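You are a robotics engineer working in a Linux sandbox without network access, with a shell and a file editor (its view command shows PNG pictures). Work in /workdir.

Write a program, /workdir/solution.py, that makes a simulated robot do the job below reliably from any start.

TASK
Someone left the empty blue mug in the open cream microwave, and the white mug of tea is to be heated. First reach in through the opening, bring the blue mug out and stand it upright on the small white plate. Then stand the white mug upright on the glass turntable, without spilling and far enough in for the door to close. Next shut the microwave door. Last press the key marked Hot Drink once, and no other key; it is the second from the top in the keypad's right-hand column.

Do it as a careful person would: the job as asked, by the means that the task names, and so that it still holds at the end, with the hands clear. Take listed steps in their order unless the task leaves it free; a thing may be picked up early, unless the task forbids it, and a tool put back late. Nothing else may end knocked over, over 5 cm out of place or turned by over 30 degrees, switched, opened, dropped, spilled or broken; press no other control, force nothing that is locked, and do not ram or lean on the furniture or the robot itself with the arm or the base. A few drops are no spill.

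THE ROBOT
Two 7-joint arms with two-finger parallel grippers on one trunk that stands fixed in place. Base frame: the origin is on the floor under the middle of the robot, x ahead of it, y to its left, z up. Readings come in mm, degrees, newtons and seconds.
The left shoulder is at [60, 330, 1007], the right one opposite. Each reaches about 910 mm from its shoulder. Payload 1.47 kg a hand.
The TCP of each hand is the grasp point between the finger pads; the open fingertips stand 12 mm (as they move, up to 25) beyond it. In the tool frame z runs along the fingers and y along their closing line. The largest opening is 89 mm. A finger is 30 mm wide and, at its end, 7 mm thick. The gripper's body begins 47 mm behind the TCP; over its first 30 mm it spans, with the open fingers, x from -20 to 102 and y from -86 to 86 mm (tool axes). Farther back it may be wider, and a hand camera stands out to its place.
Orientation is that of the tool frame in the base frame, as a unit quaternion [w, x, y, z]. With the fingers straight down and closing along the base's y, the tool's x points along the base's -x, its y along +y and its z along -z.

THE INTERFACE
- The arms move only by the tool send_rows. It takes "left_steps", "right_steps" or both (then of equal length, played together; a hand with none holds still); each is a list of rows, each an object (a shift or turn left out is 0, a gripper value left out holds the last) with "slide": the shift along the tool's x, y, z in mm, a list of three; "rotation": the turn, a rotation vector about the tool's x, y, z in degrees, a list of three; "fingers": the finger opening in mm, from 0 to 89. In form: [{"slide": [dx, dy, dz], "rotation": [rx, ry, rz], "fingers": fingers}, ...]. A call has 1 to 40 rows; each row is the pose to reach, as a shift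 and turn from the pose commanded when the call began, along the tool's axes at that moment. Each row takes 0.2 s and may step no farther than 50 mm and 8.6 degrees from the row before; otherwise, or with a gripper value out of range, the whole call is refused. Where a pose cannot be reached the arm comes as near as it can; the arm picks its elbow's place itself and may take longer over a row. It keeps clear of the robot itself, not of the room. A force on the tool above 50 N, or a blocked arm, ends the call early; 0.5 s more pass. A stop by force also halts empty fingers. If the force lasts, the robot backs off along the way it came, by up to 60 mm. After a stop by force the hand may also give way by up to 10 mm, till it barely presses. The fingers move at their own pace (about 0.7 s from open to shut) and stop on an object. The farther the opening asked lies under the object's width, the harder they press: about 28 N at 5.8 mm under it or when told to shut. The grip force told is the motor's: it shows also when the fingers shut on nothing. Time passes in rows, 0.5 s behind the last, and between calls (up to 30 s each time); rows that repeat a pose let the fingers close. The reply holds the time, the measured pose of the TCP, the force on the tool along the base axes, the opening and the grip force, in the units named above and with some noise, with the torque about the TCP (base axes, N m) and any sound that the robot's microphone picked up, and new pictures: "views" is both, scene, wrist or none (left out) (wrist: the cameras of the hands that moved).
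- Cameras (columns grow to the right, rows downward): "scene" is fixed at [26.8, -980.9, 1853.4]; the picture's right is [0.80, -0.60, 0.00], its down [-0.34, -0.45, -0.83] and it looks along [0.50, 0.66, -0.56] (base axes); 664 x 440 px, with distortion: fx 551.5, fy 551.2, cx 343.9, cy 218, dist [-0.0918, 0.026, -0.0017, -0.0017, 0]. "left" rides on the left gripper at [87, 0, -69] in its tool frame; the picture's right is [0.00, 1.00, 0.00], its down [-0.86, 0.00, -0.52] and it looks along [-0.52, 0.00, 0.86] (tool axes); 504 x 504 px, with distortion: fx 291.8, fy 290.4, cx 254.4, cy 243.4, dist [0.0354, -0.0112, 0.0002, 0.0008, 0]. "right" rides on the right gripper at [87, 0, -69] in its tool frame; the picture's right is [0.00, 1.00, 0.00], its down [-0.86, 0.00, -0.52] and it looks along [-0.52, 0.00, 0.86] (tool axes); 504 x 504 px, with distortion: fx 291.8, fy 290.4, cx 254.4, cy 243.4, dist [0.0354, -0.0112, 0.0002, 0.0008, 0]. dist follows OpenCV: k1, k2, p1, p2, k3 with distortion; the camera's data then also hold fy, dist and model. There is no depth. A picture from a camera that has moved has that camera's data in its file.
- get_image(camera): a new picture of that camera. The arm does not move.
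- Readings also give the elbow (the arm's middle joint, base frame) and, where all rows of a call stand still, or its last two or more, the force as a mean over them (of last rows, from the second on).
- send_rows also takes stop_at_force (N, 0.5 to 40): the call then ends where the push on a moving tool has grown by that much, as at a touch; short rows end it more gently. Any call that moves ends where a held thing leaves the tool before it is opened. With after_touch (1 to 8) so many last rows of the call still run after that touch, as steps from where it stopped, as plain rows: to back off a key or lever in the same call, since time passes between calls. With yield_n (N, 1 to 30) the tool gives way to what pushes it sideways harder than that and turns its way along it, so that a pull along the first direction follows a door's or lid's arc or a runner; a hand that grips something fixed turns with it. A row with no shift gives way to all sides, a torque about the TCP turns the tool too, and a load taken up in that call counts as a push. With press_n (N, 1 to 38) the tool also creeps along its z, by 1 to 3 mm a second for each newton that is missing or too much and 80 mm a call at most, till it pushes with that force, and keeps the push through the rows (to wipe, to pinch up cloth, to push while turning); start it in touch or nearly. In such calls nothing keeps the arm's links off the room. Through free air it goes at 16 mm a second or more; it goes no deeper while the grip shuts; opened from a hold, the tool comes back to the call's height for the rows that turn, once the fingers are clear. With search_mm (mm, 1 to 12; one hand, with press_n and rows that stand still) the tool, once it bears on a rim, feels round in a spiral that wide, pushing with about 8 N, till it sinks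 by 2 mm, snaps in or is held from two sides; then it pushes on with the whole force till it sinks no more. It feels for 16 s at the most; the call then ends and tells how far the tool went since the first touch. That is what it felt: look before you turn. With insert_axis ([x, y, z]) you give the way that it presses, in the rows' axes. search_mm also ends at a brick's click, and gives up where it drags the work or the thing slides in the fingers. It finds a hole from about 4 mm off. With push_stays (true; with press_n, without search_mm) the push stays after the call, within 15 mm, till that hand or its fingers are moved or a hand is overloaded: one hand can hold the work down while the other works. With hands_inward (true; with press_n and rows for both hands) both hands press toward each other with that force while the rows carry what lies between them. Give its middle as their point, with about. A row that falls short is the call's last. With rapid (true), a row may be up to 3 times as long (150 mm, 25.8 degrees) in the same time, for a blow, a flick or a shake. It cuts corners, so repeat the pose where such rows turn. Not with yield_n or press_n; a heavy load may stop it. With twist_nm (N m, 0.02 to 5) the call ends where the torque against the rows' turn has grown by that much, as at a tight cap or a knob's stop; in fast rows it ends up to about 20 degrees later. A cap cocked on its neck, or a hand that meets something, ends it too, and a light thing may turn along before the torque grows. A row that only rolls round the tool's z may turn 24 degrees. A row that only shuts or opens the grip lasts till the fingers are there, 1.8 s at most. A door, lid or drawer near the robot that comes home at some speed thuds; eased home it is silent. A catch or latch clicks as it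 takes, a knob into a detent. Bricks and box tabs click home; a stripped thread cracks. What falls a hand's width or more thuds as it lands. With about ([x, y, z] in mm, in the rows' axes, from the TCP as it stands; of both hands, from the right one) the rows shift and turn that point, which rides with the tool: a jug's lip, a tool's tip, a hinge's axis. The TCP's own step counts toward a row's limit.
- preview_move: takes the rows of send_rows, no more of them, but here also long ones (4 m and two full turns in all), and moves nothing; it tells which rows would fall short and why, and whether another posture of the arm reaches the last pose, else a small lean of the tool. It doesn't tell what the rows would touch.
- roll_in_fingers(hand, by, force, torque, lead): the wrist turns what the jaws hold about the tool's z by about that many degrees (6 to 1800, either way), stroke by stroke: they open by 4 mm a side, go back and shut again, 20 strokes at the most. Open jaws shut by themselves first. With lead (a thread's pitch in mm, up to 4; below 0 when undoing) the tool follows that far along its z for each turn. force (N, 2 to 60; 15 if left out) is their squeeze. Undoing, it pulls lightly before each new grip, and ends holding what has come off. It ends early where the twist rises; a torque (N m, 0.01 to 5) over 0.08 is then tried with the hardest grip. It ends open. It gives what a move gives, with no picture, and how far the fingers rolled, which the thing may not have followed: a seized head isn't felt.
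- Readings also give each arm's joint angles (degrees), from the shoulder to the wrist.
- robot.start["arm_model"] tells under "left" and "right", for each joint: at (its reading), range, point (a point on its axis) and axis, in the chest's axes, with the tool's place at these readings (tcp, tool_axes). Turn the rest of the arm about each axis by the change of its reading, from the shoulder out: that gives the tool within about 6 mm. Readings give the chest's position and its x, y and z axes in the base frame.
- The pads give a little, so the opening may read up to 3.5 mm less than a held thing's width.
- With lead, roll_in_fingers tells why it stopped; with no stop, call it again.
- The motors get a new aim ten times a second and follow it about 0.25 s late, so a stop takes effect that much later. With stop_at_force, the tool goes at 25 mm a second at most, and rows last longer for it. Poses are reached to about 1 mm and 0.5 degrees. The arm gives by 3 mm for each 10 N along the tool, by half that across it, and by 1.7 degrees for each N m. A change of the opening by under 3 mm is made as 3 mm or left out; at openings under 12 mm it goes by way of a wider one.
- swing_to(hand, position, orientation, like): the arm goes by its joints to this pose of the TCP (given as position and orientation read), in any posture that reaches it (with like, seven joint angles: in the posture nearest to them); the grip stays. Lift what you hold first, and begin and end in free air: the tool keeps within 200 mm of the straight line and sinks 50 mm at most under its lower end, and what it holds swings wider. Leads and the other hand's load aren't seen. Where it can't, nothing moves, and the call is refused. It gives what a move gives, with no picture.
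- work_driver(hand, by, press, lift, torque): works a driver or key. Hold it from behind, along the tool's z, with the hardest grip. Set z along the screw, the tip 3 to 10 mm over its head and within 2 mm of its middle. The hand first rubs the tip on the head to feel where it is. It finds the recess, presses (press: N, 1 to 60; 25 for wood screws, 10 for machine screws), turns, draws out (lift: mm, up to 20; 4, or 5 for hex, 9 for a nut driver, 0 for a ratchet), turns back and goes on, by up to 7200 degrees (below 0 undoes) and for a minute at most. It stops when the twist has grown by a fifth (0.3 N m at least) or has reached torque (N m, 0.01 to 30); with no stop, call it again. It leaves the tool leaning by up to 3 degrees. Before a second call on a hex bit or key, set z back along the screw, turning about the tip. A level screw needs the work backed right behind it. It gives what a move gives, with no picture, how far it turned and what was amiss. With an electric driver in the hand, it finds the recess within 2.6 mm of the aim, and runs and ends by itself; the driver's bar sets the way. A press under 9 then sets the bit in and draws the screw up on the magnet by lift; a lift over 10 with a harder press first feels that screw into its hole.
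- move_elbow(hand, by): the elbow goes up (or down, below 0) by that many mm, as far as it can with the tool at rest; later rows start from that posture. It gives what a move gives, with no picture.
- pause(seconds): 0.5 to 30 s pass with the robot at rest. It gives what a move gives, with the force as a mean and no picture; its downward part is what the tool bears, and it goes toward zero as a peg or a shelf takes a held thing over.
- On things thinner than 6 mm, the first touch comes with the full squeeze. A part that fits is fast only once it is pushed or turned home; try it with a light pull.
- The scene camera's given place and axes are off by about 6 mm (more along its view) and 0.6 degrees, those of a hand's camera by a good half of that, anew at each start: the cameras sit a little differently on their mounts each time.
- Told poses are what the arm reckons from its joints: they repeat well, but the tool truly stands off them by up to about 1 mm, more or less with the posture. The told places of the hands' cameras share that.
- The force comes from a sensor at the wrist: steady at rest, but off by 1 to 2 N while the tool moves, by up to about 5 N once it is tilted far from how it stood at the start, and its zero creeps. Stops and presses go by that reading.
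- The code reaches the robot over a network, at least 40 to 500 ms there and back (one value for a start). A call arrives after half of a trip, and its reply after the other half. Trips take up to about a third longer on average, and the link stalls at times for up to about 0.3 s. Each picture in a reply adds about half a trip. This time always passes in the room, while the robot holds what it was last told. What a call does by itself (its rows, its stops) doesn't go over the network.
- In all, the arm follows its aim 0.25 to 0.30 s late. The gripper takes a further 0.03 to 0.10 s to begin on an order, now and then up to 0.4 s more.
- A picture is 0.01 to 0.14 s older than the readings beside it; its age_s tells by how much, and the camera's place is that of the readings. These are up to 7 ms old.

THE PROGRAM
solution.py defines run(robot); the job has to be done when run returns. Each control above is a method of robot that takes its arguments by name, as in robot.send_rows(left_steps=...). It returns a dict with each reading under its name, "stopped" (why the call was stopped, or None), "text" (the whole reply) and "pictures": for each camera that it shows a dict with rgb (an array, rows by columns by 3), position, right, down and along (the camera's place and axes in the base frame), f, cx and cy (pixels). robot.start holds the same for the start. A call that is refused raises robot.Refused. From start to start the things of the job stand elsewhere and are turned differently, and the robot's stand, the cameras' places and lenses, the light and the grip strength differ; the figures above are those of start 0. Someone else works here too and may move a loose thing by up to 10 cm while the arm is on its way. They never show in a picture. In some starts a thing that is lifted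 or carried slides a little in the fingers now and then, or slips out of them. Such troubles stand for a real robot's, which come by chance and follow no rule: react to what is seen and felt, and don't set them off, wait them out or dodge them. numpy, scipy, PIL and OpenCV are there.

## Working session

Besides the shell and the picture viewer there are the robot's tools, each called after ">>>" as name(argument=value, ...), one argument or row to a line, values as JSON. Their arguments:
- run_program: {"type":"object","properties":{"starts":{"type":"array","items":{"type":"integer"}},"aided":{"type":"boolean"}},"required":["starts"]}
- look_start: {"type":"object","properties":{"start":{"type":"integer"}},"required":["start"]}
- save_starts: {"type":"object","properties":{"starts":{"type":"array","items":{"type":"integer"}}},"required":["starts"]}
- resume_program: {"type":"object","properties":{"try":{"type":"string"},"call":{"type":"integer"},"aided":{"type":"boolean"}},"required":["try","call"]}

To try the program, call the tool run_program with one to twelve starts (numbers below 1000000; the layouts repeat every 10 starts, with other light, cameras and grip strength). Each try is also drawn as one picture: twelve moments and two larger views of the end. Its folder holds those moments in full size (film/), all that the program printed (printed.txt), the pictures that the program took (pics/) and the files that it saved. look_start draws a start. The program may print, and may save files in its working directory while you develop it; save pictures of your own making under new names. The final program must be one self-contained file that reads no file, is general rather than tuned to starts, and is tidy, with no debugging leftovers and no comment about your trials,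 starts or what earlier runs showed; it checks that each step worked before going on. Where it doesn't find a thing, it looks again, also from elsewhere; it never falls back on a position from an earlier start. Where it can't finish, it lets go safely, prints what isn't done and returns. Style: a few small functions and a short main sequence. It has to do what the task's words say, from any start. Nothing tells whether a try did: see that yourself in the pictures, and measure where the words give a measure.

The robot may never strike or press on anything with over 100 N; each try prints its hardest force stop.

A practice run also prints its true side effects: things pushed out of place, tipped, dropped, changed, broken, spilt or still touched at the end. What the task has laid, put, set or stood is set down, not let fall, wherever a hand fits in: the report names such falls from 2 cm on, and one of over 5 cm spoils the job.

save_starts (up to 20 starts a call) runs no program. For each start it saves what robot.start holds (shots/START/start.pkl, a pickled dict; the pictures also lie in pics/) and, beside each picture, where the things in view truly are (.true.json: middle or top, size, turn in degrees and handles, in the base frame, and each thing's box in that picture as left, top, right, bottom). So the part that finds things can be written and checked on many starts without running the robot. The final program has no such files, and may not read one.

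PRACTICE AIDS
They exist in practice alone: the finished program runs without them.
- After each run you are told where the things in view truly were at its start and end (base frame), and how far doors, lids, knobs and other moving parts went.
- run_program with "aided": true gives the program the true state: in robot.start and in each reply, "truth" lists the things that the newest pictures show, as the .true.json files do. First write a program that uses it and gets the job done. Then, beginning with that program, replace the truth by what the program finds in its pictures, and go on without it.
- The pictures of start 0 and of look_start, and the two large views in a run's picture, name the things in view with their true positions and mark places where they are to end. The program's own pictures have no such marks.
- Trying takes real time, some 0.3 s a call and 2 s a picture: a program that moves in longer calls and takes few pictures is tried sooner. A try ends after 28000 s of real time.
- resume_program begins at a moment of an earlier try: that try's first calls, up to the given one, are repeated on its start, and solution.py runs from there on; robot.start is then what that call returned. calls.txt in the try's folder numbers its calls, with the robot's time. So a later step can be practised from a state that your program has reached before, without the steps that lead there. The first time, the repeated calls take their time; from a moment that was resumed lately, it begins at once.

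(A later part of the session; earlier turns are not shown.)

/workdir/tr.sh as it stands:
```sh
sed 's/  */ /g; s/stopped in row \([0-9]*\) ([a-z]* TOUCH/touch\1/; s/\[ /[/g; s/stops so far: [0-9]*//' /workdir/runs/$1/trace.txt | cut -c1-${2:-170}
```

```bash
cd /workdir && cat src/4_plan.py src/5_job.py
```

```text
# ---------------------------------------------------------------- planning

Hold = namedtuple("Hold", "arm bend grasp")     # grasp: the tool's pose in the mug's frame
UP = frame((0, 0, 15))                          # from standing to hovering
MUG_HULL = np.vstack([ring(MUG_RADIUS + 12, z, 10)[:, 0] for z in (0, MUG_HEIGHT)] + [(85, 0, 30)])


def grasps():
    """Tool poses on a mug: round its body, and by the upper bend of its handle."""
    from_above = pointing((0, 0, 74), *combinations((145, 180, 215, -35, 0, 35), (55, 72, 90)))
    from_the_side = pointing((0, 0, 51), *combinations((-35, 0, 35), (4, 10)), 2)
    pitch = np.array([0, 5, 10, 15, 20, 35])
    pinches = pointing(xyz(72 - pitch / 15, 0, 57.3 + 0.42 * pitch), 180, pitch)
    return np.vstack([from_above, from_the_side, pinches])


def by_handle(grasp):
    return grasp[..., 0, 3] > MUG_RADIUS


def in_oven(points):
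    return (points[..., 0] > -40) & (points[..., 1] > -380)


def drawn_back(tools):
    """Where the open hand waits before and after a grasp: clear of the mug and out of the oven."""
    depth = np.where(in_oven(tools[..., 3]), tools[..., 0, 3], 0)
    return tools @ frame(xyz(0, 0, -np.maximum(75, depth)))


def on_plate(mug):
    return mug[2, 3] == COUNTER + PLATE_WELL


def apart(poses, pose):
    """How far a mug has to go between poses, counting its turn too."""
    return np.linalg.norm((poses - pose) * (60, 0, 0, 1), axis=(-2, -1))


def post(centre, top, radius, bottom=0):
    """An upright cylinder as a solid."""
    return (centre[0], centre[0], centre[1], centre[1], bottom, top, radius)


def ways(start, end):
    """Ways for a hovering mug to go from one pose to another, the lowest first."""
    a, b = (np.r_[pose[:3, 3], heading(pose[:, 0])] for pose in (start, end))
    short = (b[3] - a[3] + 180) % 360 - 180
    for above, turn, front, detour in zip(*combinations(
            (18, 38, 65, 93, 122, 150), (short, short - 360 * np.sign(short)),
            (-88, -120), (False, True))):
        b[3] = a[3] + turn
        out, into = (np.r_[front, p[1:]] if in_oven(p) else p for p in (a, b))
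        cruise = np.array([out, (out + into) / 2, into])
        cruise[:, 2] = COUNTER + above
        if detour:
            cruise[1, :2] = front, -560         # round the microwave's corner
        corners = np.array([a, out, *cruise, into, b])
        counts = np.ceil(np.linalg.norm(np.diff(corners, axis=0) / (18, 18, 18, 6), axis=1))
        way = np.vstack([a] + [np.linspace(p, q, int(n) + 1)[1:]
                               for p, q, n in zip(corners, corners[1:], counts)])
        yield frame(way[:, :3], way[:, 3])


def route(hold, start, end, solids):
    """Tool poses and postures that carry the mug upright from start to end, or None."""
    for mugs in ways(start, end):
        gaps = clearance(placed(mugs, MUG_HULL), 0, solids)
        if gaps[1:-1].min(initial=8) < 8:
            continue
        postures = hold.arm.solve(mugs @ hold.grasp, hold.bend)
        strain = hold.arm.strain(postures, solids)
        smooth = abs(np.diff(postures, axis=0)).max(initial=0) < 25
        if smooth and strain.max() < min(12, max(strain[0], strain[-1]) + 2):
            return mugs @ hold.grasp, postures
    return None


def efforts(arms, places, solids, handle_cost):
    """Every hold, and what it costs to pick up or set down the mug with it at each place."""
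    shapes, holds, table = grasps(), [], []
    poses = (places @ shapes[:, None]).reshape(-1, 4, 4)
    for arm in arms:
        for bend in (-1, 1):
            strain = np.zeros(len(poses))
            for stage in (poses, UP @ poses, drawn_back(poses)):
                left = np.isfinite(strain)
                if left.any():
                    strain[left] += arm.strain(arm.solve(stage[left], bend), solids) / 2
            holds += [Hold(arm, bend, grasp) for grasp in shapes]
            table.append(strain.reshape(len(shapes), -1) + handle_cost * by_handle(shapes[:, None]))
    return holds, np.vstack(table) + 2.5


def next_move(arms, mug, goals, relays, solids, handle_cost):
    """A hold and where to take the mug with it: to a goal, or to a relay for a better hold."""
    places = np.vstack([[mug], goals, relays])
    holds, effort = efforts(arms, places, solids, handle_cost)
    for _ in range(60):
        to_go = np.r_[np.inf, np.zeros(len(goals)), np.full(len(relays), np.inf)]
        for _ in range(3):
            to_go = np.minimum(to_go, (effort + (effort + to_go).min(1, keepdims=True)).min(0))
        if np.isinf(to_go[0]):
            break
        here, moves = 0, []
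        while to_go[here] > 0:
            total = effort[:, [here]] + effort + to_go + apart(places, places[here]) / 500
            hold, there = np.unravel_index(total.argmin(), total.shape)
            if not route(holds[hold], UP @ places[here], UP @ places[there], solids):
                effort[hold, [here, there]] += 0.5, 1.5
                NOTE("no route", holds[hold].arm.side, hold, places[here][:3, 3], places[there][:3, 3])
                break
            here = there
            moves.append((holds[hold], places[there]))
        else:
            return moves[0]
    raise Trouble("no way found to move the mug")


def door_sweep(arm, solids):
    """Tool poses and postures that lead the fingertips round behind the door's top edge."""
    angles, options = np.linspace(103, 6, 40), []
    for radius, pitch, turn in zip(*combinations((320, 280, 240), (50, 62, 74), (-25, 0))):
        tips = placed(frame((0, 0, 0), -angles), np.array([-35, -radius, 1158]))
        poses = pointing(tips, heading(tips - arm.shoulder()) + turn * angles / 90,
                         np.interp(angles, (6, 60), (35, pitch)), TIP)
        postures = arm.solve(poses, 1)
        options.append((arm.strain(postures, solids).max() - radius / 100, poses, postures))
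    strain, poses, postures = min(options, key=lambda option: option[0])
    if np.isinf(strain):
        raise Trouble("the door is out of reach")
    return poses, postures


# ---------------------------------------------------------------- the job

OVEN_SPOTS = [(130, -192, 0)]                   # where to look for things, the likeliest first
COUNTER_SPOTS = [(-130, -610, 0), (160, -730, 0), (-200, -780, 0), (-110, -400, 0), (-110, -200, 0)]


class Kitchen:
    """What is known of the room, and the steps of the job."""

    def __init__(self, robot):
        self.robot, self.troubles = robot, (Trouble, robot.Refused)
        self.arms = [Arm(robot, "left"), Arm(robot, "right")]
        self.arm = self.arms[0]                 # the one at work
        self.mugs, self.plate, self.door, self.hold = {}, None, DOOR_OPEN, None

    def solids(self, without=None):
        solids = FURNITURE + self.door * (without != "door")
        if self.plate is not None:
            solids.append(post(self.plate, COUNTER + PLATE_RIM, PLATE_RADIUS))
        for colour, mug in self.mugs.items():
            if colour != without:
                top = mug[2, 3] + MUG_HEIGHT
                solids += [post(mug[:, 3], top, MUG_RADIUS), post(mug @ (60, 0, 0, 1), top, 18)]
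        return solids

    def ground(self, point):
        """The spot under the point where a mug would stand."""
        on_plate = self.plate is not None and np.hypot(*(point - self.plate)[:2]) < PLATE_RADIUS
        return np.r_[point[:2], TURNTABLE if in_oven(point) else COUNTER + PLATE_WELL * on_plate]

    def go(self, arm, joints, pose=None):
        """Swing an arm to a posture, with the other one parked out of its way."""
        if arm is not self.arm:
            self.go(self.arm, READY)
            self.arm = arm
        other = self.arms[arm is self.arms[0]]
        parked = np.linspace(other.shoulder(), other.pose()[:3, 3], 4)
        arm.swing(joints, self.solids() + [post(point, 1700, 100, 1300) for point in parked], pose)

    def inspect(self, target, yaws, pitches, distances):
        """A view of the target from whichever of these directions and distances is handiest."""
        poses = pointing(target, *combinations(yaws, pitches, distances))
        options = [(arm, arm.solve(poses, bend)) for arm in self.arms for bend in (-1, 1)]
        strain = np.array([arm.strain(joints, self.solids()) + (arm is not self.arm)
                           for arm, joints in options])
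        if np.isinf(strain).all():
            raise Trouble("no place to look from")
        option, best = np.unravel_index(strain.argmin(), strain.shape)
        self.go(options[option][0], options[option][1][best], poses[best])
        return self.arm.look()

    def views(self, spots):
        """Each spot with a view of it, then with a second one from elsewhere."""
        for again in (0, 1):
            for spot in map(self.ground, np.array(spots, float)):
                if in_oven(spot):
                    aims = [(-15, -8), (8, 20)][1 - again], (8, 15, 22), (160, 190, 220)
                else:
                    aims = range(-80, 81, 20), [(45, 55), (30, 70)][again], (190, 240)
                yield self.inspect(spot + (0, 0, 60), *aims), spot

    def wake(self):
        """Raise both hands, and true up each camera by how it shows its own fingers."""
        for arm in self.arms[::-1]:
            raised = arm.pose()
            raised[2, 3] = 1290
            arm.line(raised, 40)
            arm.swing(READY, UNSEEN)
            arm.camera_shift = -fit(lambda shifts, eye: placed(arm.pose() @ frame(shifts), FINGERS),
                                    [arm.look()], np.zeros(3), (10, 10, 10))[0]

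    def find_oven(self):
        for pan in (0, 35, -35, 60, 15):
            for arm in self.arms:
                arm.base = np.eye(4)
            if pan:
                self.arm.swing(np.r_[pan * self.arm.axes[0, 2], READY[1:]], UNSEEN)
            base = search_oven(self.arm.look())
            if base is None:
                continue
            for arm in self.arms:
                arm.base = base
            middle = np.array([0, -250, 1060])
            view = self.inspect(middle, (-20, -10, 0), (30, 35), (270, 300))
            found, score = fit(rigid(OVEN - middle), [view], np.r_[middle, 0], (25, 25, 3, 5))
            if score > 0.55:
                error = frame(np.r_[found[:2], middle[2]], found[3]) @ frame(-middle)
                for arm in self.arms:
                    arm.base = np.linalg.inv(error) @ base
                return
            self.arm.swing(READY, self.solids())
        raise Trouble("the microwave is not to be seen")

    def find_plate(self):
        known = [] if self.plate is None else [self.plate]
        for view, spot in self.views(known + COUNTER_SPOTS[1:] + COUNTER_SPOTS[:1]):
            found = search_plate(view, spot, 330)
            if found is not None:
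                self.plate = found
                return
        raise Trouble("the plate is not to be seen")

    def find_mug(self, colour, spots):
        known = [self.mugs[colour][:3, 3]] if colour in self.mugs else []
        for view, spot in self.views(known + spots):
            found = search_mug(view, colour, spot, 130 if in_oven(spot) else 260)
            if found is not None:
                if not in_oven(spot) and np.linalg.norm(found[:3, 3] - spot) > 70:
                    self.mugs[colour] = found
                    view = next(self.views([found[:3, 3]]))[0]
                found = search_mug(view, colour, self.ground(found[:3, 3]), 30)
            if found is not None:
                self.mugs[colour] = found
                return
        raise Trouble(f"the {colour} mug is not to be seen standing upright")

    def relays(self, colour):
        """Poses on free counter where a mug can wait for a new hold."""
        spots = np.vstack([xyz(*combinations((-115,), range(-250, -850, -80)), COUNTER),
                           xyz(10, (-620, -720, -820), COUNTER),
                           np.r_[self.mugs[colour][:2, 3], COUNTER]])
        standing = [solid for solid in self.solids(colour) if solid[5] > COUNTER]
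        spots = spots[clearance(spots[:, None], MUG_RADIUS, standing) > 42]
        return frame(spots[:, None], np.arange(0, 360, 20)).reshape(-1, 4, 4)

    def sight(self, colour):
        """Bring the mug's pose up to date from where the hand is; tells how far off it was."""
        view, expected = self.arm.look(), self.mugs[colour]
        mug = refine_mug(view, expected, 25 if by_handle(self.hold.grasp) else 0.01)
        if mug is None:
            self.find_mug(colour, OVEN_SPOTS + COUNTER_SPOTS)
            return np.inf
        self.mugs[colour] = mug
        return np.linalg.norm((mug - expected) @ (50, 0, 0, 1))

    def plate_has_moved(self, view):
        found = search_plate(view, self.plate, 115, enough=0.25)
        if found is None or np.linalg.norm(found - self.plate) < 12:
            return False
        self.plate = found
        return True

    def pick(self, colour, hold):
        arm, grasp = hold.arm, self.mugs[colour] @ hold.grasp
        arm.line(drawn_back(grasp))
        if arm.line(grasp, 10, stop_at_force=6):
            raise Trouble("the hand met something on its way to the mug")
        width = arm.grip(0)
        if not (10 < width < 15.5 or 72 < width < 83):
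            raise Trouble("the fingers did not close squarely on the mug")
        if arm.line(UP @ grasp, 5, stop_at_force=12):
            raise Trouble("the mug did not come up")

    def hanging(self, colour, hold):
        """See how the mug hangs: the hold as it now is, whether the mug leans, and the view."""
        view, tool = hold.arm.look(), hold.arm.pose()
        expected = tool @ np.linalg.inv(hold.grasp)
        mug = held_mug(view, expected, tool)
        lean = np.degrees(np.arccos(min(1, mug[2, 2])))
        mug = frame(mug[:3, 3] - (0, 0, MUG_RADIUS * np.radians(lean)), heading(mug[:, 0]))
        NOTE("hang", (mug - expected)[:3, 3], round(lean, 1))
        if np.linalg.norm((mug - expected)[:3, 3]) > 6:
            hold = hold._replace(grasp=np.linalg.inv(mug) @ tool)
        return hold, lean > 7, view

    def carry(self, colour, place):
        """Take the held mug over the place, or over free counter if it needs a new hold."""
        arm, places = self.hold.arm, [place]
        for _ in range(8):
            mug = arm.pose() @ np.linalg.inv(self.hold.grasp)
            relays = sorted(self.relays(colour), key=lambda relay: apart(relay, mug))
            for place in places + relays[:60]:
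                way = route(self.hold, mug, UP @ place, self.solids(colour))
                if way:
                    break
            else:
                raise Trouble("no way on with the mug")
            for rows in stretches(len(way[0])):
                poses, hold = way[0][rows], self.hold
                tight = in_oven((poses @ np.linalg.inv(hold.grasp))[..., 3]).any()
                arm.glide(poses, way[1][rows[-1]], **({"stop_at_force": 10} if tight else {}))
                self.hold, leans, view = self.hanging(colour, hold)
                if self.hold is not hold:
                    places = places * (not leans)
                    break
            else:
                if not (on_plate(place) and self.plate_has_moved(view)):
                    return
                places = []
        raise Trouble("the mug keeps slipping")

    def put_down(self, colour):
        """Lower what the hand holds until it stands, let go and draw back."""
        arm = self.hold.arm
        mug = arm.pose() @ np.linalg.inv(self.hold.grasp)
        self.mugs[colour] = frame(self.ground(mug[:3, 3]), heading(mug[:, 0]))
        if 8 < arm.read("gripper_width") < 85:
            below = frame((0, 0, COUNTER - mug[2, 3] - 50)) @ arm.pose()
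            arm.line(below, 3, stop_at_force=5)
        arm.grip(OPEN)
        arm.line(drawn_back(arm.pose()), 15)

    def bring(self, colour, goals, handle_cost):
        """Move a mug, in as many holds as it takes, until it is seen standing at its goal."""
        for _ in range(10):
            mug = self.mugs[colour]
            if np.linalg.norm((goals() - mug)[:, :3, 3], axis=1).min() < 18:
                return
            self.hold, place = next_move(self.arms, mug, goals(), self.relays(colour),
                                         self.solids(colour), handle_cost)
            arm, bend, grasp = self.hold
            NOTE("plan", colour, arm.side, bend, grasp[:3, 3], grasp[:3, 2], place[:3, 3], heading(place[:, 0]))
            waiting = drawn_back(mug @ grasp)
            self.go(arm, arm.solve(waiting[None], bend)[0], waiting)
            if self.sight(colour) > 20:
                continue
            try:
                self.pick(colour, self.hold)
                self.carry(colour, place)
            except self.troubles as trouble:
                print("Taking a new hold:", trouble)
            self.put_down(colour)
            self.sight(colour)
            if on_plate(place) and search_plate(self.arm.look(), place[:3, 3], 12, 0.35) is None:
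                self.find_plate()
        raise Trouble(f"the {colour} mug does not stay where it belongs")

    def survey(self):
        self.wake()
        self.find_oven()
        self.find_mug("blue", OVEN_SPOTS)
        self.find_mug("white", COUNTER_SPOTS)
        self.find_plate()

    def blue_to_plate(self):
        self.bring("blue", lambda: frame(self.plate, np.arange(0, 360, 10)), handle_cost=0.5)

    def white_to_turntable(self):
        aside, yaw = combinations((0, -25), range(0, 360, 10))
        self.bring("white", lambda: frame(xyz(125, aside - 192, TURNTABLE), yaw), handle_cost=8)

    def shut_door(self):
        """Sweep the door round with shut fingers, then ease it home until the latch clicks."""
        arm = self.arms[0]
        poses, postures = door_sweep(arm, self.solids("door"))
        above = frame((0, 0, 70)) @ poses[0]
        self.go(arm, arm.solve(above[None], 1)[0], above)
        NOTE("door")
        arm.grip(0)
        if arm.line(poses[0], stop_at_force=8):
            raise Trouble("the fingers did not get behind the door")
        arm.clicks = 0
        for rows in stretches(len(poses)):
            arm.glide(poses[rows], postures[rows[-1]], stop_at_force=15)
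        self.door = DOOR_SHUT
        for force in (16, 30):
            arm.line(frame((66, 0, 0)) @ poses[-1], 2, stop_at_force=force)
            home = (arm.pose() @ NAIL)[0] > KEY[0] - 6
            arm.line(frame((-25, 0, 0)) @ poses[-1])
            if home and arm.clicks:
                arm.grip(OPEN)
                return
        raise Trouble("the door did not latch")

    def press_key(self):
        """Touch Hot Drink with the edge of the shut fingertips; again only if it did not answer."""
        for distance in (90, 120, 70):
            view, arm = self.inspect(KEY, (-8, 0, 8), (18, 25), (distance,)), self.arm
            shift, score = fit(rigid(KEYPAD), [view], np.zeros(4), (3, 10, 10, 0))
            if score < 0.35:
                continue
            arm.grip(0)
            away, arm.clicks = arm.pose(), 0
            touch = frame(KEY + shift[:3] - away[:3] @ NAIL) @ away
            before, beyond = frame((-14, 0, 0)) @ touch, frame((10, 0, 0)) @ touch
            arm.line(before)
            arm.follow(np.vstack([between(arm.pose(), beyond, 1), [before]]),
                       stop_at_force=5, after_touch=1)
            arm.line(away)
            NOTE("lit", display_lit(view), display_lit(arm.look()))
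            if arm.clicks or display_lit(arm.look()):
                return
        raise Trouble("the key did not answer")


def run(robot):
    kitchen = Kitchen(robot)
    steps = [("find the microwave, the mugs and the plate", kitchen.survey),
             ("stand the blue mug on the plate", kitchen.blue_to_plate),
             ("stand the white mug on the turntable", kitchen.white_to_turntable),
             ("shut the door", kitchen.shut_door),
             ("press Hot Drink", kitchen.press_key),
             ("draw the hand back", lambda: kitchen.go(kitchen.arm, READY))]
    for done, (_, step) in enumerate(steps):
        try:
            step()
        except kitchen.troubles as trouble:
            print(f"Stopped: {trouble}. Not done:", "; ".join(name for name, _ in steps[done:]))
            return
```

```bash
cd /workdir && cat src/2_see.py; ls src; cat src/*devlog* 2>/dev/null
```

```text
# ---------------------------------------------------------------- seeing

class View:
    """An undistorted picture and its edges, placed in the working frame."""

    def __init__(self, picture, base, shift=0):
        self.axes = np.array([picture[k] for k in ("right", "down", "along")]) @ base[:3, :3].T
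        self.eye = base[:3] @ np.r_[picture["position"], 1] + shift
        self.lens = np.array([[picture["f"], 0, picture["cx"]],
                              [0, picture.get("fy", picture["f"]), picture["cy"]], [0, 0, 1]])
        self.rgb = cv2.undistort(np.float32(picture["rgb"]), self.lens,
                                 np.array(picture.get("dist", np.zeros(5)), float))
        smooth = cv2.GaussianBlur(self.rgb, (0, 0), 1)
        slope = cv2.Sobel(smooth, -1, 1, 0) + 1j * cv2.Sobel(smooth, -1, 0, 1)
        slope = 8 * np.take_along_axis(slope, abs(slope).argmax(2)[..., None], 2)[..., 0]
        ridge = cv2.Canny(np.int16(slope.real), np.int16(slope.imag), 80, 160, L2gradient=True)
        way = np.exp(2j * np.angle(slope)) * (ridge > 0) * abs(slope) / (abs(slope) + 100)
        self.edges = np.float32(np.dstack([way.real, way.imag]))

    def project(self, points):
        """Pixels as complex numbers, column + row * j."""
        seen = (points - self.eye) @ (self.lens @ self.axes).T
        return (seen[..., 0] + 1j * seen[..., 1]) / np.maximum(seen[..., 2], 1e-3)

    def support(self, strokes, blur):
        """For each stroke: near 1 if an edge runs along it, near 0 if not; NaN ones are hidden."""
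        ends = self.project(np.nan_to_num(strokes))
        way = np.exp(2j * np.angle(ends[..., 1] - ends[..., 0]))
        edges = sample(cv2.GaussianBlur(self.edges, (0, 0), blur), ends.mean(-1))
        match = -2.5 * blur * (edges[..., 0] * way.real + edges[..., 1] * way.imag)
        return np.where(np.isnan(strokes[..., 0].sum(-1)), 0.3, match.clip(-1, 1))


def sample(image, pixels):
    return cv2.remap(image, np.float32(pixels.real), np.float32(pixels.imag), cv2.INTER_LINEAR)


def fit(outline, views, guess, spread, tries=2000, pull=0):
    """The parameters near the guess whose outline best meets the edges, and their score."""
    def score(trials, blur):
        return (np.mean([v.support(outline(trials, v.eye), blur).mean(1) for v in views], 0)
                - pull * np.linalg.norm(trials - guess, axis=1))

    random, spread = np.random.default_rng(0), np.array(spread, float)
    trials = guess + spread * random.uniform(-1, 1, (tries, len(spread)))
    scatter = 1.5 * spread / tries ** (1 / np.count_nonzero(spread))
    for blur in (4, 4, 3, 3, 2, 2, 1.5, 1.5, 1.2, 1.2, 1.2, 1.2):
        parts = np.array_split(trials, len(trials) // 2000 + 1)
        scores = np.concatenate([score(part, blur) for part in parts])
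        best = trials[np.argsort(-scores)[:int(10 * blur)]]
        trials = np.vstack([best, random.normal(np.repeat(best, 20, 0), scatter)])
        scatter *= 0.75
    return best[0], scores.max()


def chain(points):
    """Strokes from each point to the next."""
    return np.stack([points[..., :-1, :], points[..., 1:, :]], -2)


def lines(*specs):
    """Strokes along straight lines, each given as start, end and number of strokes."""
    return np.vstack([chain(np.linspace(start, end, count + 1)) for start, end, count in specs])


def arc(radius, height, angles):
    return xyz(radius * np.cos(angles), radius * np.sin(angles), height)


def ring(radius, height, count):
    return chain(arc(radius, height, np.linspace(0, 2 * np.pi, count + 1)))


def panel(x, left, right, low, high, across, up):
    """Strokes round a rectangle on the microwave's front."""
    a, b, c, d = (x, left, low), (x, right, low), (x, right, high), (x, left, high)
    return lines((a, b, across), (b, c, up), (c, d, across), (d, a, up))


FINGER = lines(((10, 44.4, 12), (-10, 44.4, 12), 10), ((-15, 44.4, 7), (-15, 44.4, -20), 14),
               ((15, 51.4, 8), (15, 51.4, -2), 5), ((14, 45.4, 11), (14, 50.4, 11), 3))
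FINGERS = np.vstack([FINGER, FINGER * (1, -1, 1)])

KEY = np.array([-15.5, -468, 1068.5])   # Hot Drink: right-hand column, under Reheat
DISPLAY = panel(-15, -412, -479.5, 1118.5, 1149.5, 10, 6)
KEYPAD = np.vstack([DISPLAY, panel(-15, -457.5, -478.5, 1085, 1103, 3, 3),
                    panel(-15, -456.5, -480, 1061, 1076, 3, 3)])
OVEN = np.vstack([
    DISPLAY, panel(21, -378, -386, 1094.5, 1116.5, 1, 3), panel(21, -378, -386, 961, 983, 1, 3),
    lines(((17, -20, 1174), (17, -380, 1174), 8), ((21, -20, 1157), (21, -380, 1157), 8),
          ((20, -30, 932.5), (20, -350, 932.5), 10), ((14, -20, 892), (14, -380, 892), 10),
          ((-15.5, -405, 909), (-15.5, -485, 909), 5), ((19, -17, 940), (19, -17, 1140), 6),
          ((24, -367, 950), (24, -367, 1140), 8), ((-12, -398, 920), (-12, -398, 1160), 10),
          ((-15, -489, 920), (-15, -489, 1160), 8))])
PLATE = ring(PLATE_RADIUS, PLATE_RIM - 1, 48)
RIM = np.vstack([ring(MUG_RADIUS, MUG_HEIGHT - 1, 20), ring(36.3, MUG_HEIGHT - 1, 20)])
HANDLE = xyz([45, 52.5, 61.5, 69.5, 72.5, 68.5, 61.5, 53, 45], 0,
             [79.5, 80.5, 76.5, 67.5, 55, 43, 32.5, 23, 18.5])


def rigid(strokes):
    """Outline of a fixed shape under trials of x, y, z, yaw."""
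    return lambda trials, eye: placed(frame(trials[:, :3], trials[:, 3]), strokes)


def mug_outline(poses, eye, handle=True):
    """Rim, sides, foot and handle of a mug at N poses, as seen from the eye."""
    eye = placed(np.linalg.inv(poses), eye)
    facing, aside = np.radians(heading(eye))[:, None], np.hypot(eye[:, :1], eye[:, 1:2])
    half = np.arccos(MUG_RADIUS / np.where(aside > 55, aside, np.nan))
    parts = [np.tile(RIM, (len(eye), 1, 1, 1)),
             chain(arc(37.5, 2, facing + half * np.linspace(-0.8, 0.8, 9)))]
    parts += [chain(arc(np.linspace(37.7, 39.7, 9), np.linspace(20, 88, 9), facing + side * half))
              for side in (-1, 1)]
    if handle:
        sight = unit(eye[:, None] - HANDLE)
        across = unit(np.cross(np.gradient(HANDLE, axis=0), sight))
        across *= np.hypot(3.5, 6.3 * across[..., 1:2])
        for distance in (15, 35, 60, 90):
            x, y, z = np.moveaxis(HANDLE + distance * sight, -1, 0)
            across[(np.hypot(x, y) < MUG_RADIUS) & (z < MUG_HEIGHT + 10)] = np.nan
        parts += [chain(HANDLE + side * across) for side in (-1, 1)]
    return np.hstack(parts) @ poses[:, None, :3, :3].swapaxes(2, 3) + poses[:, None, None, :3, 3]


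def looks_blue(view, feet):
    """Whether the near wall of a mug at each of N places shows blue."""
    wall = feet[:, None] + arc(38, 70, np.radians(heading(view.eye - feet)[:, None] + [-40, 0, 40]))
    red, green, blue = sample(view.rgb, view.project(wall)).T
    return (blue > 1.3 * np.maximum(1.2 * red, green) + 5).sum(0) >= 2


def refine_mug(view, mug, turn):
    """The mug's pose (x along its handle) if it stands about where it is thought to, else None."""
    def outline(trials, eye):
        return mug_outline(frame(trials[:, :3], trials[:, 3]), eye)

    found = np.r_[mug[:3, 3], heading(mug[:, 0])]
    for spread in ((10, 10, 0, 0), (0, 0, 0, turn), (3, 3, 3, min(turn, 4))):
        found, score = fit(outline, [view], found, spread, 200)
    if score > 0.47 and abs(found[2] - mug[2, 3]) < 8:
        return frame(np.r_[found[:2], mug[2, 3]], found[3])
    return None


def held_mug(view, mug, tool):
    """The pose of the mug in the hand, which may have slid or swung between the pads."""
    def slips(trials):
        return tool @ frame(trials[:, :3], 0, trials[:, 3]) @ np.linalg.inv(tool)

    def outline(trials, eye):
        return placed(slips(trials), strokes)

    strokes = mug_outline(mug[None], view.eye)[0]
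    strokes = strokes[np.isfinite(strokes).all((1, 2))]
    fits = [fit(outline, [view], np.zeros(4), (size, 2, size, size), 150 * size, 0.004)
            for size in (5, 18)]
    return slips(max(fits, key=lambda result: result[1])[0][None])[0] @ mug


def search_mug(view, colour, centre, reach):
    """The pose of an upright mug of that colour near the centre, or None."""
    def outline(feet, eye):
        fits = looks_blue(view, feet) == (colour == "blue")
        return mug_outline(frame(feet), eye, handle=False) + 1e4 * ~fits[:, None, None, None]

    foot, score = fit(outline, [view], centre, (reach, reach, 0), reach ** 2 // 8)
    return refine_mug(view, frame(foot), 180) if score > 0.4 else None


def search_plate(view, centre, reach, enough=0.5):
    """The middle of the plate's well, or None."""
    found, score = fit(rigid(PLATE), [view], np.r_[centre[:2], COUNTER, 0], (reach, reach, 0, 0),
                       reach ** 2 // 10 + 100)
    return np.r_[found[:2], COUNTER + PLATE_WELL] if score > enough else None


def search_oven(view):
    """The robot's pose in the microwave's frame, sought over the floor in front of it, or None."""
    def outline(stands, eye):
        return placed(np.linalg.inv(frame(stands[:, :3], stands[:, 3])), OVEN)

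    stand, score = fit(outline, [view], (-750, -430, 0, 0), (200, 270, 0, 65), 100000)
    return frame(stand[:3], stand[3]) if score > 0.42 else None


def display_lit(view):
    spots = xyz(KEY[0], *combinations(range(-462, -416), range(1123, 1146)))
    red, green, _ = sample(view.rgb, view.project(spots[None]))[0].T
    return np.mean(green > 1.3 * red + 25) > 0.03
1_geom.py
2_see.py
3_arm.py
4_plan.py
5_job.py
collect.py
devlog.py
x_key.py
x_pinch.py

import pickle, time
np.set_printoptions(precision=1, suppress=True, linewidth=200)
class Spy:
    def __init__(s, r):
        s._r=r; s.start=r.start; s.Refused=r.Refused; s.log=[]; s.last=r.start; s.f=open('trace.txt','w'); s.n=0; s.seen=set()
    def note(s,*a): print(*a,file=s.f,flush=True)
    def __getattr__(s, name):
        fn=getattr(s._r,name)
        def call(**k):
            s.n+=1
            try: r=fn(**k)
            except Exception as e:
                s.note(s.n,name,'REFUSED',e); raise
            if name=='get_image':
                p=dict(r['pictures'][k['camera']]); p.update(cam=k['camera'],truth=r.get('truth'),n=s.n,read={a:b for a,b in s.last.items() if a not in('pictures','truth','text')})
                s.log.append(p); T=[(t['name'][0],*map(int,t['centre']),int(t['yaw']),t['tilt']) for t in r.get('truth') or [] if t['name'] in('mug','side plate')]; s.note(s.n,'PIC',len(s.log)-1,k['camera'][0],*[t for t in T if t not in s.seen]); s.seen|=set(T)
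            elif name=='preview_move': s.note(s.n,name,r['text'][:200])
            else:
                s.last=r; h=k.get('hand') or ('left' if 'left_steps' in k else 'right')
                extra=[l for l in r['text'].split('\n') if not l.startswith(('left','right','chest','time'))]
                s.note(s.n,name[:5],h[0],r['time'],np.round(r[h+'_position']).astype(int),np.round(r[h+'_joint angles']).astype(int),'F',np.array(r[h+'_contact_force']),'w',r[h+'_gripper_width'],r[h+'_grasp_force'],' '.join(extra).replace(' hand): the force on the tool changed by as much as was asked',' TOUCH').replace('(the readings are from after the stop); the commanded pose is now the measured one','')[:250])
            return r
        return call
_run=run
def run(robot):
    global SPY
    SPY=Spy(robot)
    try: _run(SPY)
    finally: pickle.dump(dict(start=robot.start,log=SPY.log),open('log.pkl','wb'))
def NOTE(*a): SPY.note('   #',*a)
_fit=fit
def fit(outline,views,guess,spread,*a,**k):
    r=_fit(outline,views,guess,spread,*a,**k)
    import sys
    if tuple(spread)!=(10,10,0,0) and spread[0]: NOTE('fit',sys._getframe(1).f_code.co_name,r[0],round(r[1],2))
    return r
```

```bash
cd /workdir && ls runs | tail -12; for r in runs/014*; do echo $r; grep -E "lit|click" $r/trace.txt | sed 's/.* w / /' | cut -c1-120; done
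```

```text
011_start8
012_start19
012_start7
012_start8
013_start7
014_start19
014_start20
014_start21
014_start23
014_start25
014_start26
014_start28
runs/014_start19
runs/014_start20
 0.0 22.6 heard: click stopped in row 28 (left TOUCH; the commanded pose now lies on the row's line, as far along as the
 0.0 20.0 a touch in row 19; it went on from row 25 heard: click
   # lit False True
runs/014_start21
runs/014_start23
 0.0 20.0 heard: click stopped in row 28 (left TOUCH; the commanded pose now lies on the row's line, as far along as the
 0.0 23.0 a touch in row 19; it went on from row 26 heard: click
   # lit False True
runs/014_start25
runs/014_start26
 0.0 22.9 heard: click stopped in row 28 (left TOUCH; the commanded pose now lies on the row's line, as far along as the
 0.0 22.5 a touch in row 19; it went on from row 25 heard: click
   # lit False True
runs/014_start28
```

```bash
cd /workdir && cat fake.py hv.py gaps.py plantest.py
```

```text
__name__='x'; exec(open('plantest.py').read())
import warnings; warnings.simplefilter('error',RuntimeWarning)
class Fake:
    class Refused(Exception): pass
    def __init__(s,n,seed):
        k=setup(n); s.k=k; s.start=k.robot.start; s.r=dict(s.start); s.r['stopped']=None; s.A={a.side:a for a in k.arms}; s.held=None; s.t=0; s.gap=(99,); s.hops=0; s.doorphase=False; s.what=''
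        rg=np.random.default_rng(seed*10+n)
        if seed:
            while True:
                w=['blue','white','plate'][seed%3]; a=rg.uniform(0,6.3); d=rg.uniform(40,100)*np.array([np.cos(a),np.sin(a),0])
                if w=='plate':
                    p=k.plate+d
                    if p[0]<275 and -830<p[1]<-612 and np.hypot(*(p-k.mugs['white'][:3,3])[:2])>185: k.plate=p; break
                else:
                    m=frame(d)@k.mugs[w]@frame((0,0,0),rg.uniform(-1,1)*TURN); p=m[:3,3]
                    if w=='blue' and np.hypot(p[0]-160,p[1]+192)<85 or w=='white' and (p[0]>-155 or p[1]<-635) and clearance(placed(m[None],MUG_HULL+[0,0,3]),0,k.solids(w))>1: k.mugs[w]=m; break
            s.what=f'{w}{p[:2].round()}'
    def set(s,h,q):
        a=s.A[h]; P=a.links(q[None])[1][0]; T=np.linalg.inv(a.base)@P
        s.r=dict(s.r); s.r[h+'_joint angles']=q; s.r[h+'_position']=T[:3,3]; s.r[h+'_orientation']=np.roll(Rotation.from_matrix(T[:3,:3]).as_quat(),1)
        near=min(s.k.mugs,key=lambda c:np.linalg.norm(s.k.mugs[c][:3,3]+[0,0,60]-P[:3,3]))
        S=s.k.solids('door' if s.doorphase else near if np.linalg.norm(s.k.mugs[near][:3,3]+[0,0,60]-P[:3,3])<125 else None)
        if not(s.doorphase and P[1,3]<-400 and P[0,3]>-60): s.gap=min(s.gap,(round(a.room(q[None],S)[0]),h,str(P[:3,3].round())))
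        if s.held and s.held[0]==h: s.k.mugs[s.held[1]]=P@s.held[2]
        return P,near
    def swing_to(s,hand,like,**k):
        q0=np.array(s.r[hand+'_joint angles']); s.t+=1+abs(q0-like)[:6].max()/45; s.hops+=1
        for q in np.linspace(q0,like,8): s.set(hand,q)
        s.r['stopped']=None; return s.r
    def pause(s,**k): return s.r
    def send_rows(s,**k):
        h='left' if 'left_steps' in k else 'right'; a=s.A[h]; q=np.array(s.r[h+'_joint angles']); P0,near=s.set(h,q); s.t+=.8; P=P0; s.r['stopped']=None; s.r['text']='click beep'
        for row in k[h+'_steps']:
            if 'fingers' in row:
                G=np.linalg.inv(P0)@s.k.mugs[near]; w=row['fingers']; s.t+=.6; s.held=None
                if w==0 and np.linalg.norm(G[:3,3])<110: s.held=(h,near,G); w=13.6 if by_handle(np.linalg.inv(G)) else 77
                s.r[h+'_gripper_width']=w; continue
            T=frame(row['slide']); T[:3,:3]=Rotation.from_rotvec(row['rotation'],degrees=True).as_matrix(); T=P0@T
            d=np.linalg.norm((T-P)[:3,3]); s.t+=max(.2,d/25*('stop_at_force' in k))
            for _ in range(3):
                L,tool=a.links(q[None]); ax=np.einsum('jab,jb->ja',L[:,0,:3,:3],a.axes); pt=np.einsum('jab,jb->ja',L[:,0,:3,:],np.c_[a.points,np.ones(7)])
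                J=np.hstack([np.cross(ax,tool[0,:3,3]-pt)/300,ax]).T
                q=(q+np.degrees(J.T@np.linalg.solve(J@J.T+1e-4*np.eye(6),np.r_[(T-tool[0])[:3,3]/300,Rotation.from_matrix(T[:3,:3]@tool[0,:3,:3].T).as_rotvec()]))).clip(*a.limits)
            P,_=s.set(h,q)
            if np.linalg.norm((T-P)[:3,3])>5: print('SHORT',end=' ')
            if s.held and s.k.mugs[s.held[1]][2,3]<s.k.ground(s.k.mugs[s.held[1]][:3,3])[2]-1 or s.doorphase and (P@(13,0,25,1))[0]>(-14 if P[1,3]<-400 else -19): s.r['stopped']='the force on the tool changed'; break
        return s.r
TURN=0
def up(m): return frame(F.k.ground(m[:3,3]),heading(m[:,0]))
Arm.look=lambda a:a
def fit(o,v,g,sp,*a): return np.array(g,float),.9
def search_oven(v): return F.k.arms[0].base
def search_plate(v,*a,**k): return F.k.plate
def search_mug(v,c,*a): return up(F.k.mugs[c])
def refine_mug(v,m,t): return up(min(F.k.mugs.values(),key=lambda x:apart(x,m)))
def display_lit(v): return True
def held_mug(v,m,t): return m
def NOTE(*a):
    if a[0]=='plan': print(a[1][0]+a[2][0].upper(),'p' if a[4][0]>40 else 'b',round(np.degrees(np.arcsin(-a[5][2]))),a[6][:2].astype(int),sep='',end=' ')
    if a[0]=='no route': print('.',end='')
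    if a[0]=='door': F.doorphase=True
if len(sys.argv)>3: exec(sys.argv[3])
for seed in eval(sys.argv[2]):
  for n in map(int,sys.argv[1]):
    F=Fake(n,seed); t=time.time(); print(n,F.what,end=' '); run(F); print('gap',*F.gap,'t',round(F.t),'hops',F.hops,'cpu',round(time.time()-t),flush=True)
__name__="x"; exec(open("data.py").read())
D=load('runs/'+sys.argv[1]); s=float(sys.argv[2])
I=[int(i) for i in sys.argv[3:]]
sheet([cv2.resize(D['log'][i]['rgb'][...,::-1],None,fx=s,fy=s,interpolation=cv2.INTER_AREA) for i in I],min(len(I),int(1400/504/s)))
__name__='x'; exec(open('plantest.py').read()); import re
d=sys.argv[1]; k=setup(int(d.split('start')[1])%10); last={}
for l in open(f'runs/{d}/trace.txt'):
    if '# door' in l and len(sys.argv)<3: stop=4
    m=re.match(r'(\d+) (\w+) ([lr]) \S+ \[(.*?)\] \[(.*?)\]',l)
    if m:
        q=np.array(m[5].split(),float); a=k.arms[m[3]=='r']; Q=np.linspace(last.get(m[3],q),q,10); last[m[3]]=q
        g=a.room(Q,DOOR_OPEN).min(),a.room(Q,FURNITURE).min()
        if g[0]<25 or g[1]<12: print(m[1],m[2],m[3],m[4],q,np.round(g))
        if 'stop' in dir():
            stop-=1
            if stop<0: break
import glob,pickle,time,sys
for f in sorted(glob.glob('src/[1-9]_*.py')): exec(open(f).read())
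np.set_printoptions(precision=1,suppress=True,linewidth=200)
H={0:(734,451),1:(684,501),2:(684,501),4:(684,501),9:(684,501),3:(784,501),5:(784,401),7:(784,401),6:(684,401),8:(271,838)}
W=[(552,-201,-118,796,-323),(523,-188,126,763,-216),(552,-119,81,801,-256),(610,-171,142,830,-226),(543,-115,148,756,-203),(746,-202,77,961,-299),(580,-130,-127,943,-307),(656,-118,146,931,-291),(565,324,113,915,371),(574,-90,-97,935,-266)]
def NOTE(*a): print('.',end='')
class R:
    Refused=KeyError
def setup(n):
    r=R(); r.start=pickle.load(open(f'shots/{n}/start.pkl','rb')); k=Kitchen(r)
    B=np.linalg.inv(frame((*H[n],0),44.3 if n==8 else -.7))
    for a in k.arms: a.base=B
    w=W[n]; k.mugs={'white':B@frame((*w[:2],870),w[2])@frame((-18,0,0)),'blue':frame((98,-199,948),-160)}
    k.plate=(B@(*w[3:],879,1))[:3]; return k
def sim(k,c,goals,tag=''):
    for i in range(4):
        if np.linalg.norm((goals-k.mugs[c])[:,:3,3],axis=1).min()<10: return True
        t=time.time()
        try: h,p=next_move(k.arms,k.mugs[c],goals,k.relays(c),k.solids(c),.5 if c=='blue' else 6)
        except Trouble as e: print(tag,e); return False
        P,Q=route(h,UP@k.mugs[c],UP@p,k.solids(c))[:2]; S=k.solids(c)
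        print(tag,c,h.arm.side,h.bend,'hand' if h.grasp[0,3]>10 else 'body%d'%heading(h.grasp[:,0]),round(np.degrees(np.arcsin(-h.grasp[2,2]))),p[:3,3].round(),round(heading(p[:,0])),'rows',len(P),'top',round(P[:,2,3].max()-h.grasp[2,3]),'strain',h.arm.strain(Q,S)[[0,-1]],round(h.arm.strain(Q,S).max(),1),'gap',round(h.arm.room(Q,S).min()),round(time.time()-t),'s',flush=True)
        k.mugs[c]=p
if __name__=='__main__':
  for n in map(int,sys.argv[1]):
    k=setup(n)
    sim(k,'blue',frame(k.plate,np.arange(0,360,10)),n)
    sim(k,'white',frame((125,-192,TURNTABLE),np.arange(0,360,10)),n)
```

```bash
cd /workdir && bash tr.sh 014_start19 220 | grep -v "no route" | tail -42; cat runs/014_start19/printed.txt; ls runs/014_start19
```

```text
 # hang [0.3 0.2 -0. ] 0.4
58 send_ r 115.6 [523 -43 1064] [49 -5 -3 122 -65 52 99] F [-0.5 -0.2 -4.5] w 13.7 27.9 
59 PIC 15 r ('m', 571, -54, 1037, 165, 4)
 # fit held_mug [0.7 -0.7 0.1 -3.7] 0.57
 # fit held_mug [0.8 -0.7 -0.1 -3.8] 0.57
 # hang [-4. 1.8 -6.4] 3.8
60 send_ r 118.5 [611 -89 1070] [42 3 -8 113 -65 46 94] F [-1. 0.2 -4.9] w 13.7 28.0 
61 PIC 16 r ('m', 658, -103, 1042, 161, 7)
 # fit held_mug [9.3 -0.1 0.6 -7. ] 0.52
 # fit held_mug [9.5 -0.1 0.6 -7.1] 0.52
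 # hang [-4. 1.5 -4.9] 7.0
62 send_ r 121.5 [622 -158 1046] [38 0 -12 120 -70 38 95] F [-0.8 0. -4.7] w 13.7 28.0 
63 swing r 122.6 [622 -159 1046] [38 0 -12 120 -71 38 96] F [-0.4 -0.4 -4.6] w 13.7 28.0 
64 PIC 17 r ('m', 669, -174, 1017, 160, 7)
 # fit held_mug [12.4 0. 3.2 -4.8] 0.44
 # fit held_mug [15.8 0.1 2. -7.3] 0.53
 # hang [-0.4 0. -0.3] 7.2
65 send_ r 125.5 [630 -199 968] [33 6 -15 125 -86 30 111] F [-0.4 -0.3 -4.6] w 13.7 27.7 
66 swing r 126.6 [629 -200 968] [24 5 -5 125 -86 31 111] F [-0.4 -0.3 -4.5] w 13.7 28.2 
67 PIC 18 r ('m', 676, -216, 939, 160, 7)
 # fit held_mug [13.1 -0.1 3.3 -4.8] 0.44
 # fit held_mug [16.3 -0.1 2.1 -7.3] 0.53
 # hang [-0. 0.1 -0.1] 7.4
68 send_ r 129.6 [629 -200 951] [24 7 -5 125 -91 31 117] F [0.3 -0.3 -2.9] w 13.7 27.9 touch9; the commanded pose now lies on the row's line, as far along as the tool got
69 send_ r 131.0 [630 -200 952] [24 7 -5 125 -89 31 115] F [-0.5 -0.5 -1.5] w 88.9 0.1 
70 send_ r 132.6 [571 -178 994] [28 -5 -2 133 -80 37 108] F [-0.4 -0.5 -1.8] w 88.9 0.0 
71 PIC 19 r ('m', 675, -210, 917, 152, 0)
 # fit refine_mug [14.7 -718.7 868.8 152. ] 0.66
72 PIC 20 r
 # fit search_plate [257.6 -764.5 870. 0. ] 0.53
 # plan blue right 1 [0. 0. 74.] [-0.3 -0.2 -1. ] [-115. -810. 870.] 140.0
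73 swing r 141.3 [592 -202 1149] [27 -14 -2 123 -68 43 82] F [-0.4 -0.5 -2.1] w 88.9 0.0 
74 swing r 142.9 [632 -227 1079] [26 0 -9 110 -35 47 43] F [-0.5 -0.4 -0.9] w 88.9 0.1 
75 swing r 144.5 [668 -221 1016] [11 14 -1 97 -1 51 4] F [-0.4 0.2 -0.6] w 88.9 0.1 
76 PIC 21 r ('m', 582, -224, 917, 154, 0)
 # fit refine_mug [15.1 -717.3 875.1 152. ] 0.19
77 swing r 147.9 [561 -265 1127] [6 -19 -1 124 13 42 -22] F [-0.3 0.4 -0.8] w 88.9 0.0 
78 PIC 22 r
 # fit search_mug [-114.2 -720.2 870. ] 0.11
79 swing r 150.7 [399 -116 1174] [26 -39 0 131 15 55 -9] F [-0.4 0. -1.1] w 88.9 0.0 
80 swing r 152.4 [557 129 1267] [41 3 3 99 34 10 -28] F [-0.4 0. -2. ] w 88.9 0.0 
81 swing r 154.7 [668 114 1199] [70 27 -36 82 88 1 -61] F [-2.3 -1.2 4.9] w 87.0 0.1 , the hardest at 74 N stopped (right hand): the force on the tool passed its limit at 74 N 
Stopped: stopped (right hand): the force on the tool passed its limit at 74 N (the readings are from after the stop); the commanded pose is now the measured one. Not done: stand the blue mug on the plate; stand the white mug on the turntable; shut the door; press Hot Drink; draw the hand back
calls.txt
film
film.png
log.pkl
pics
printed.txt
solution.py
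trace.txt
```

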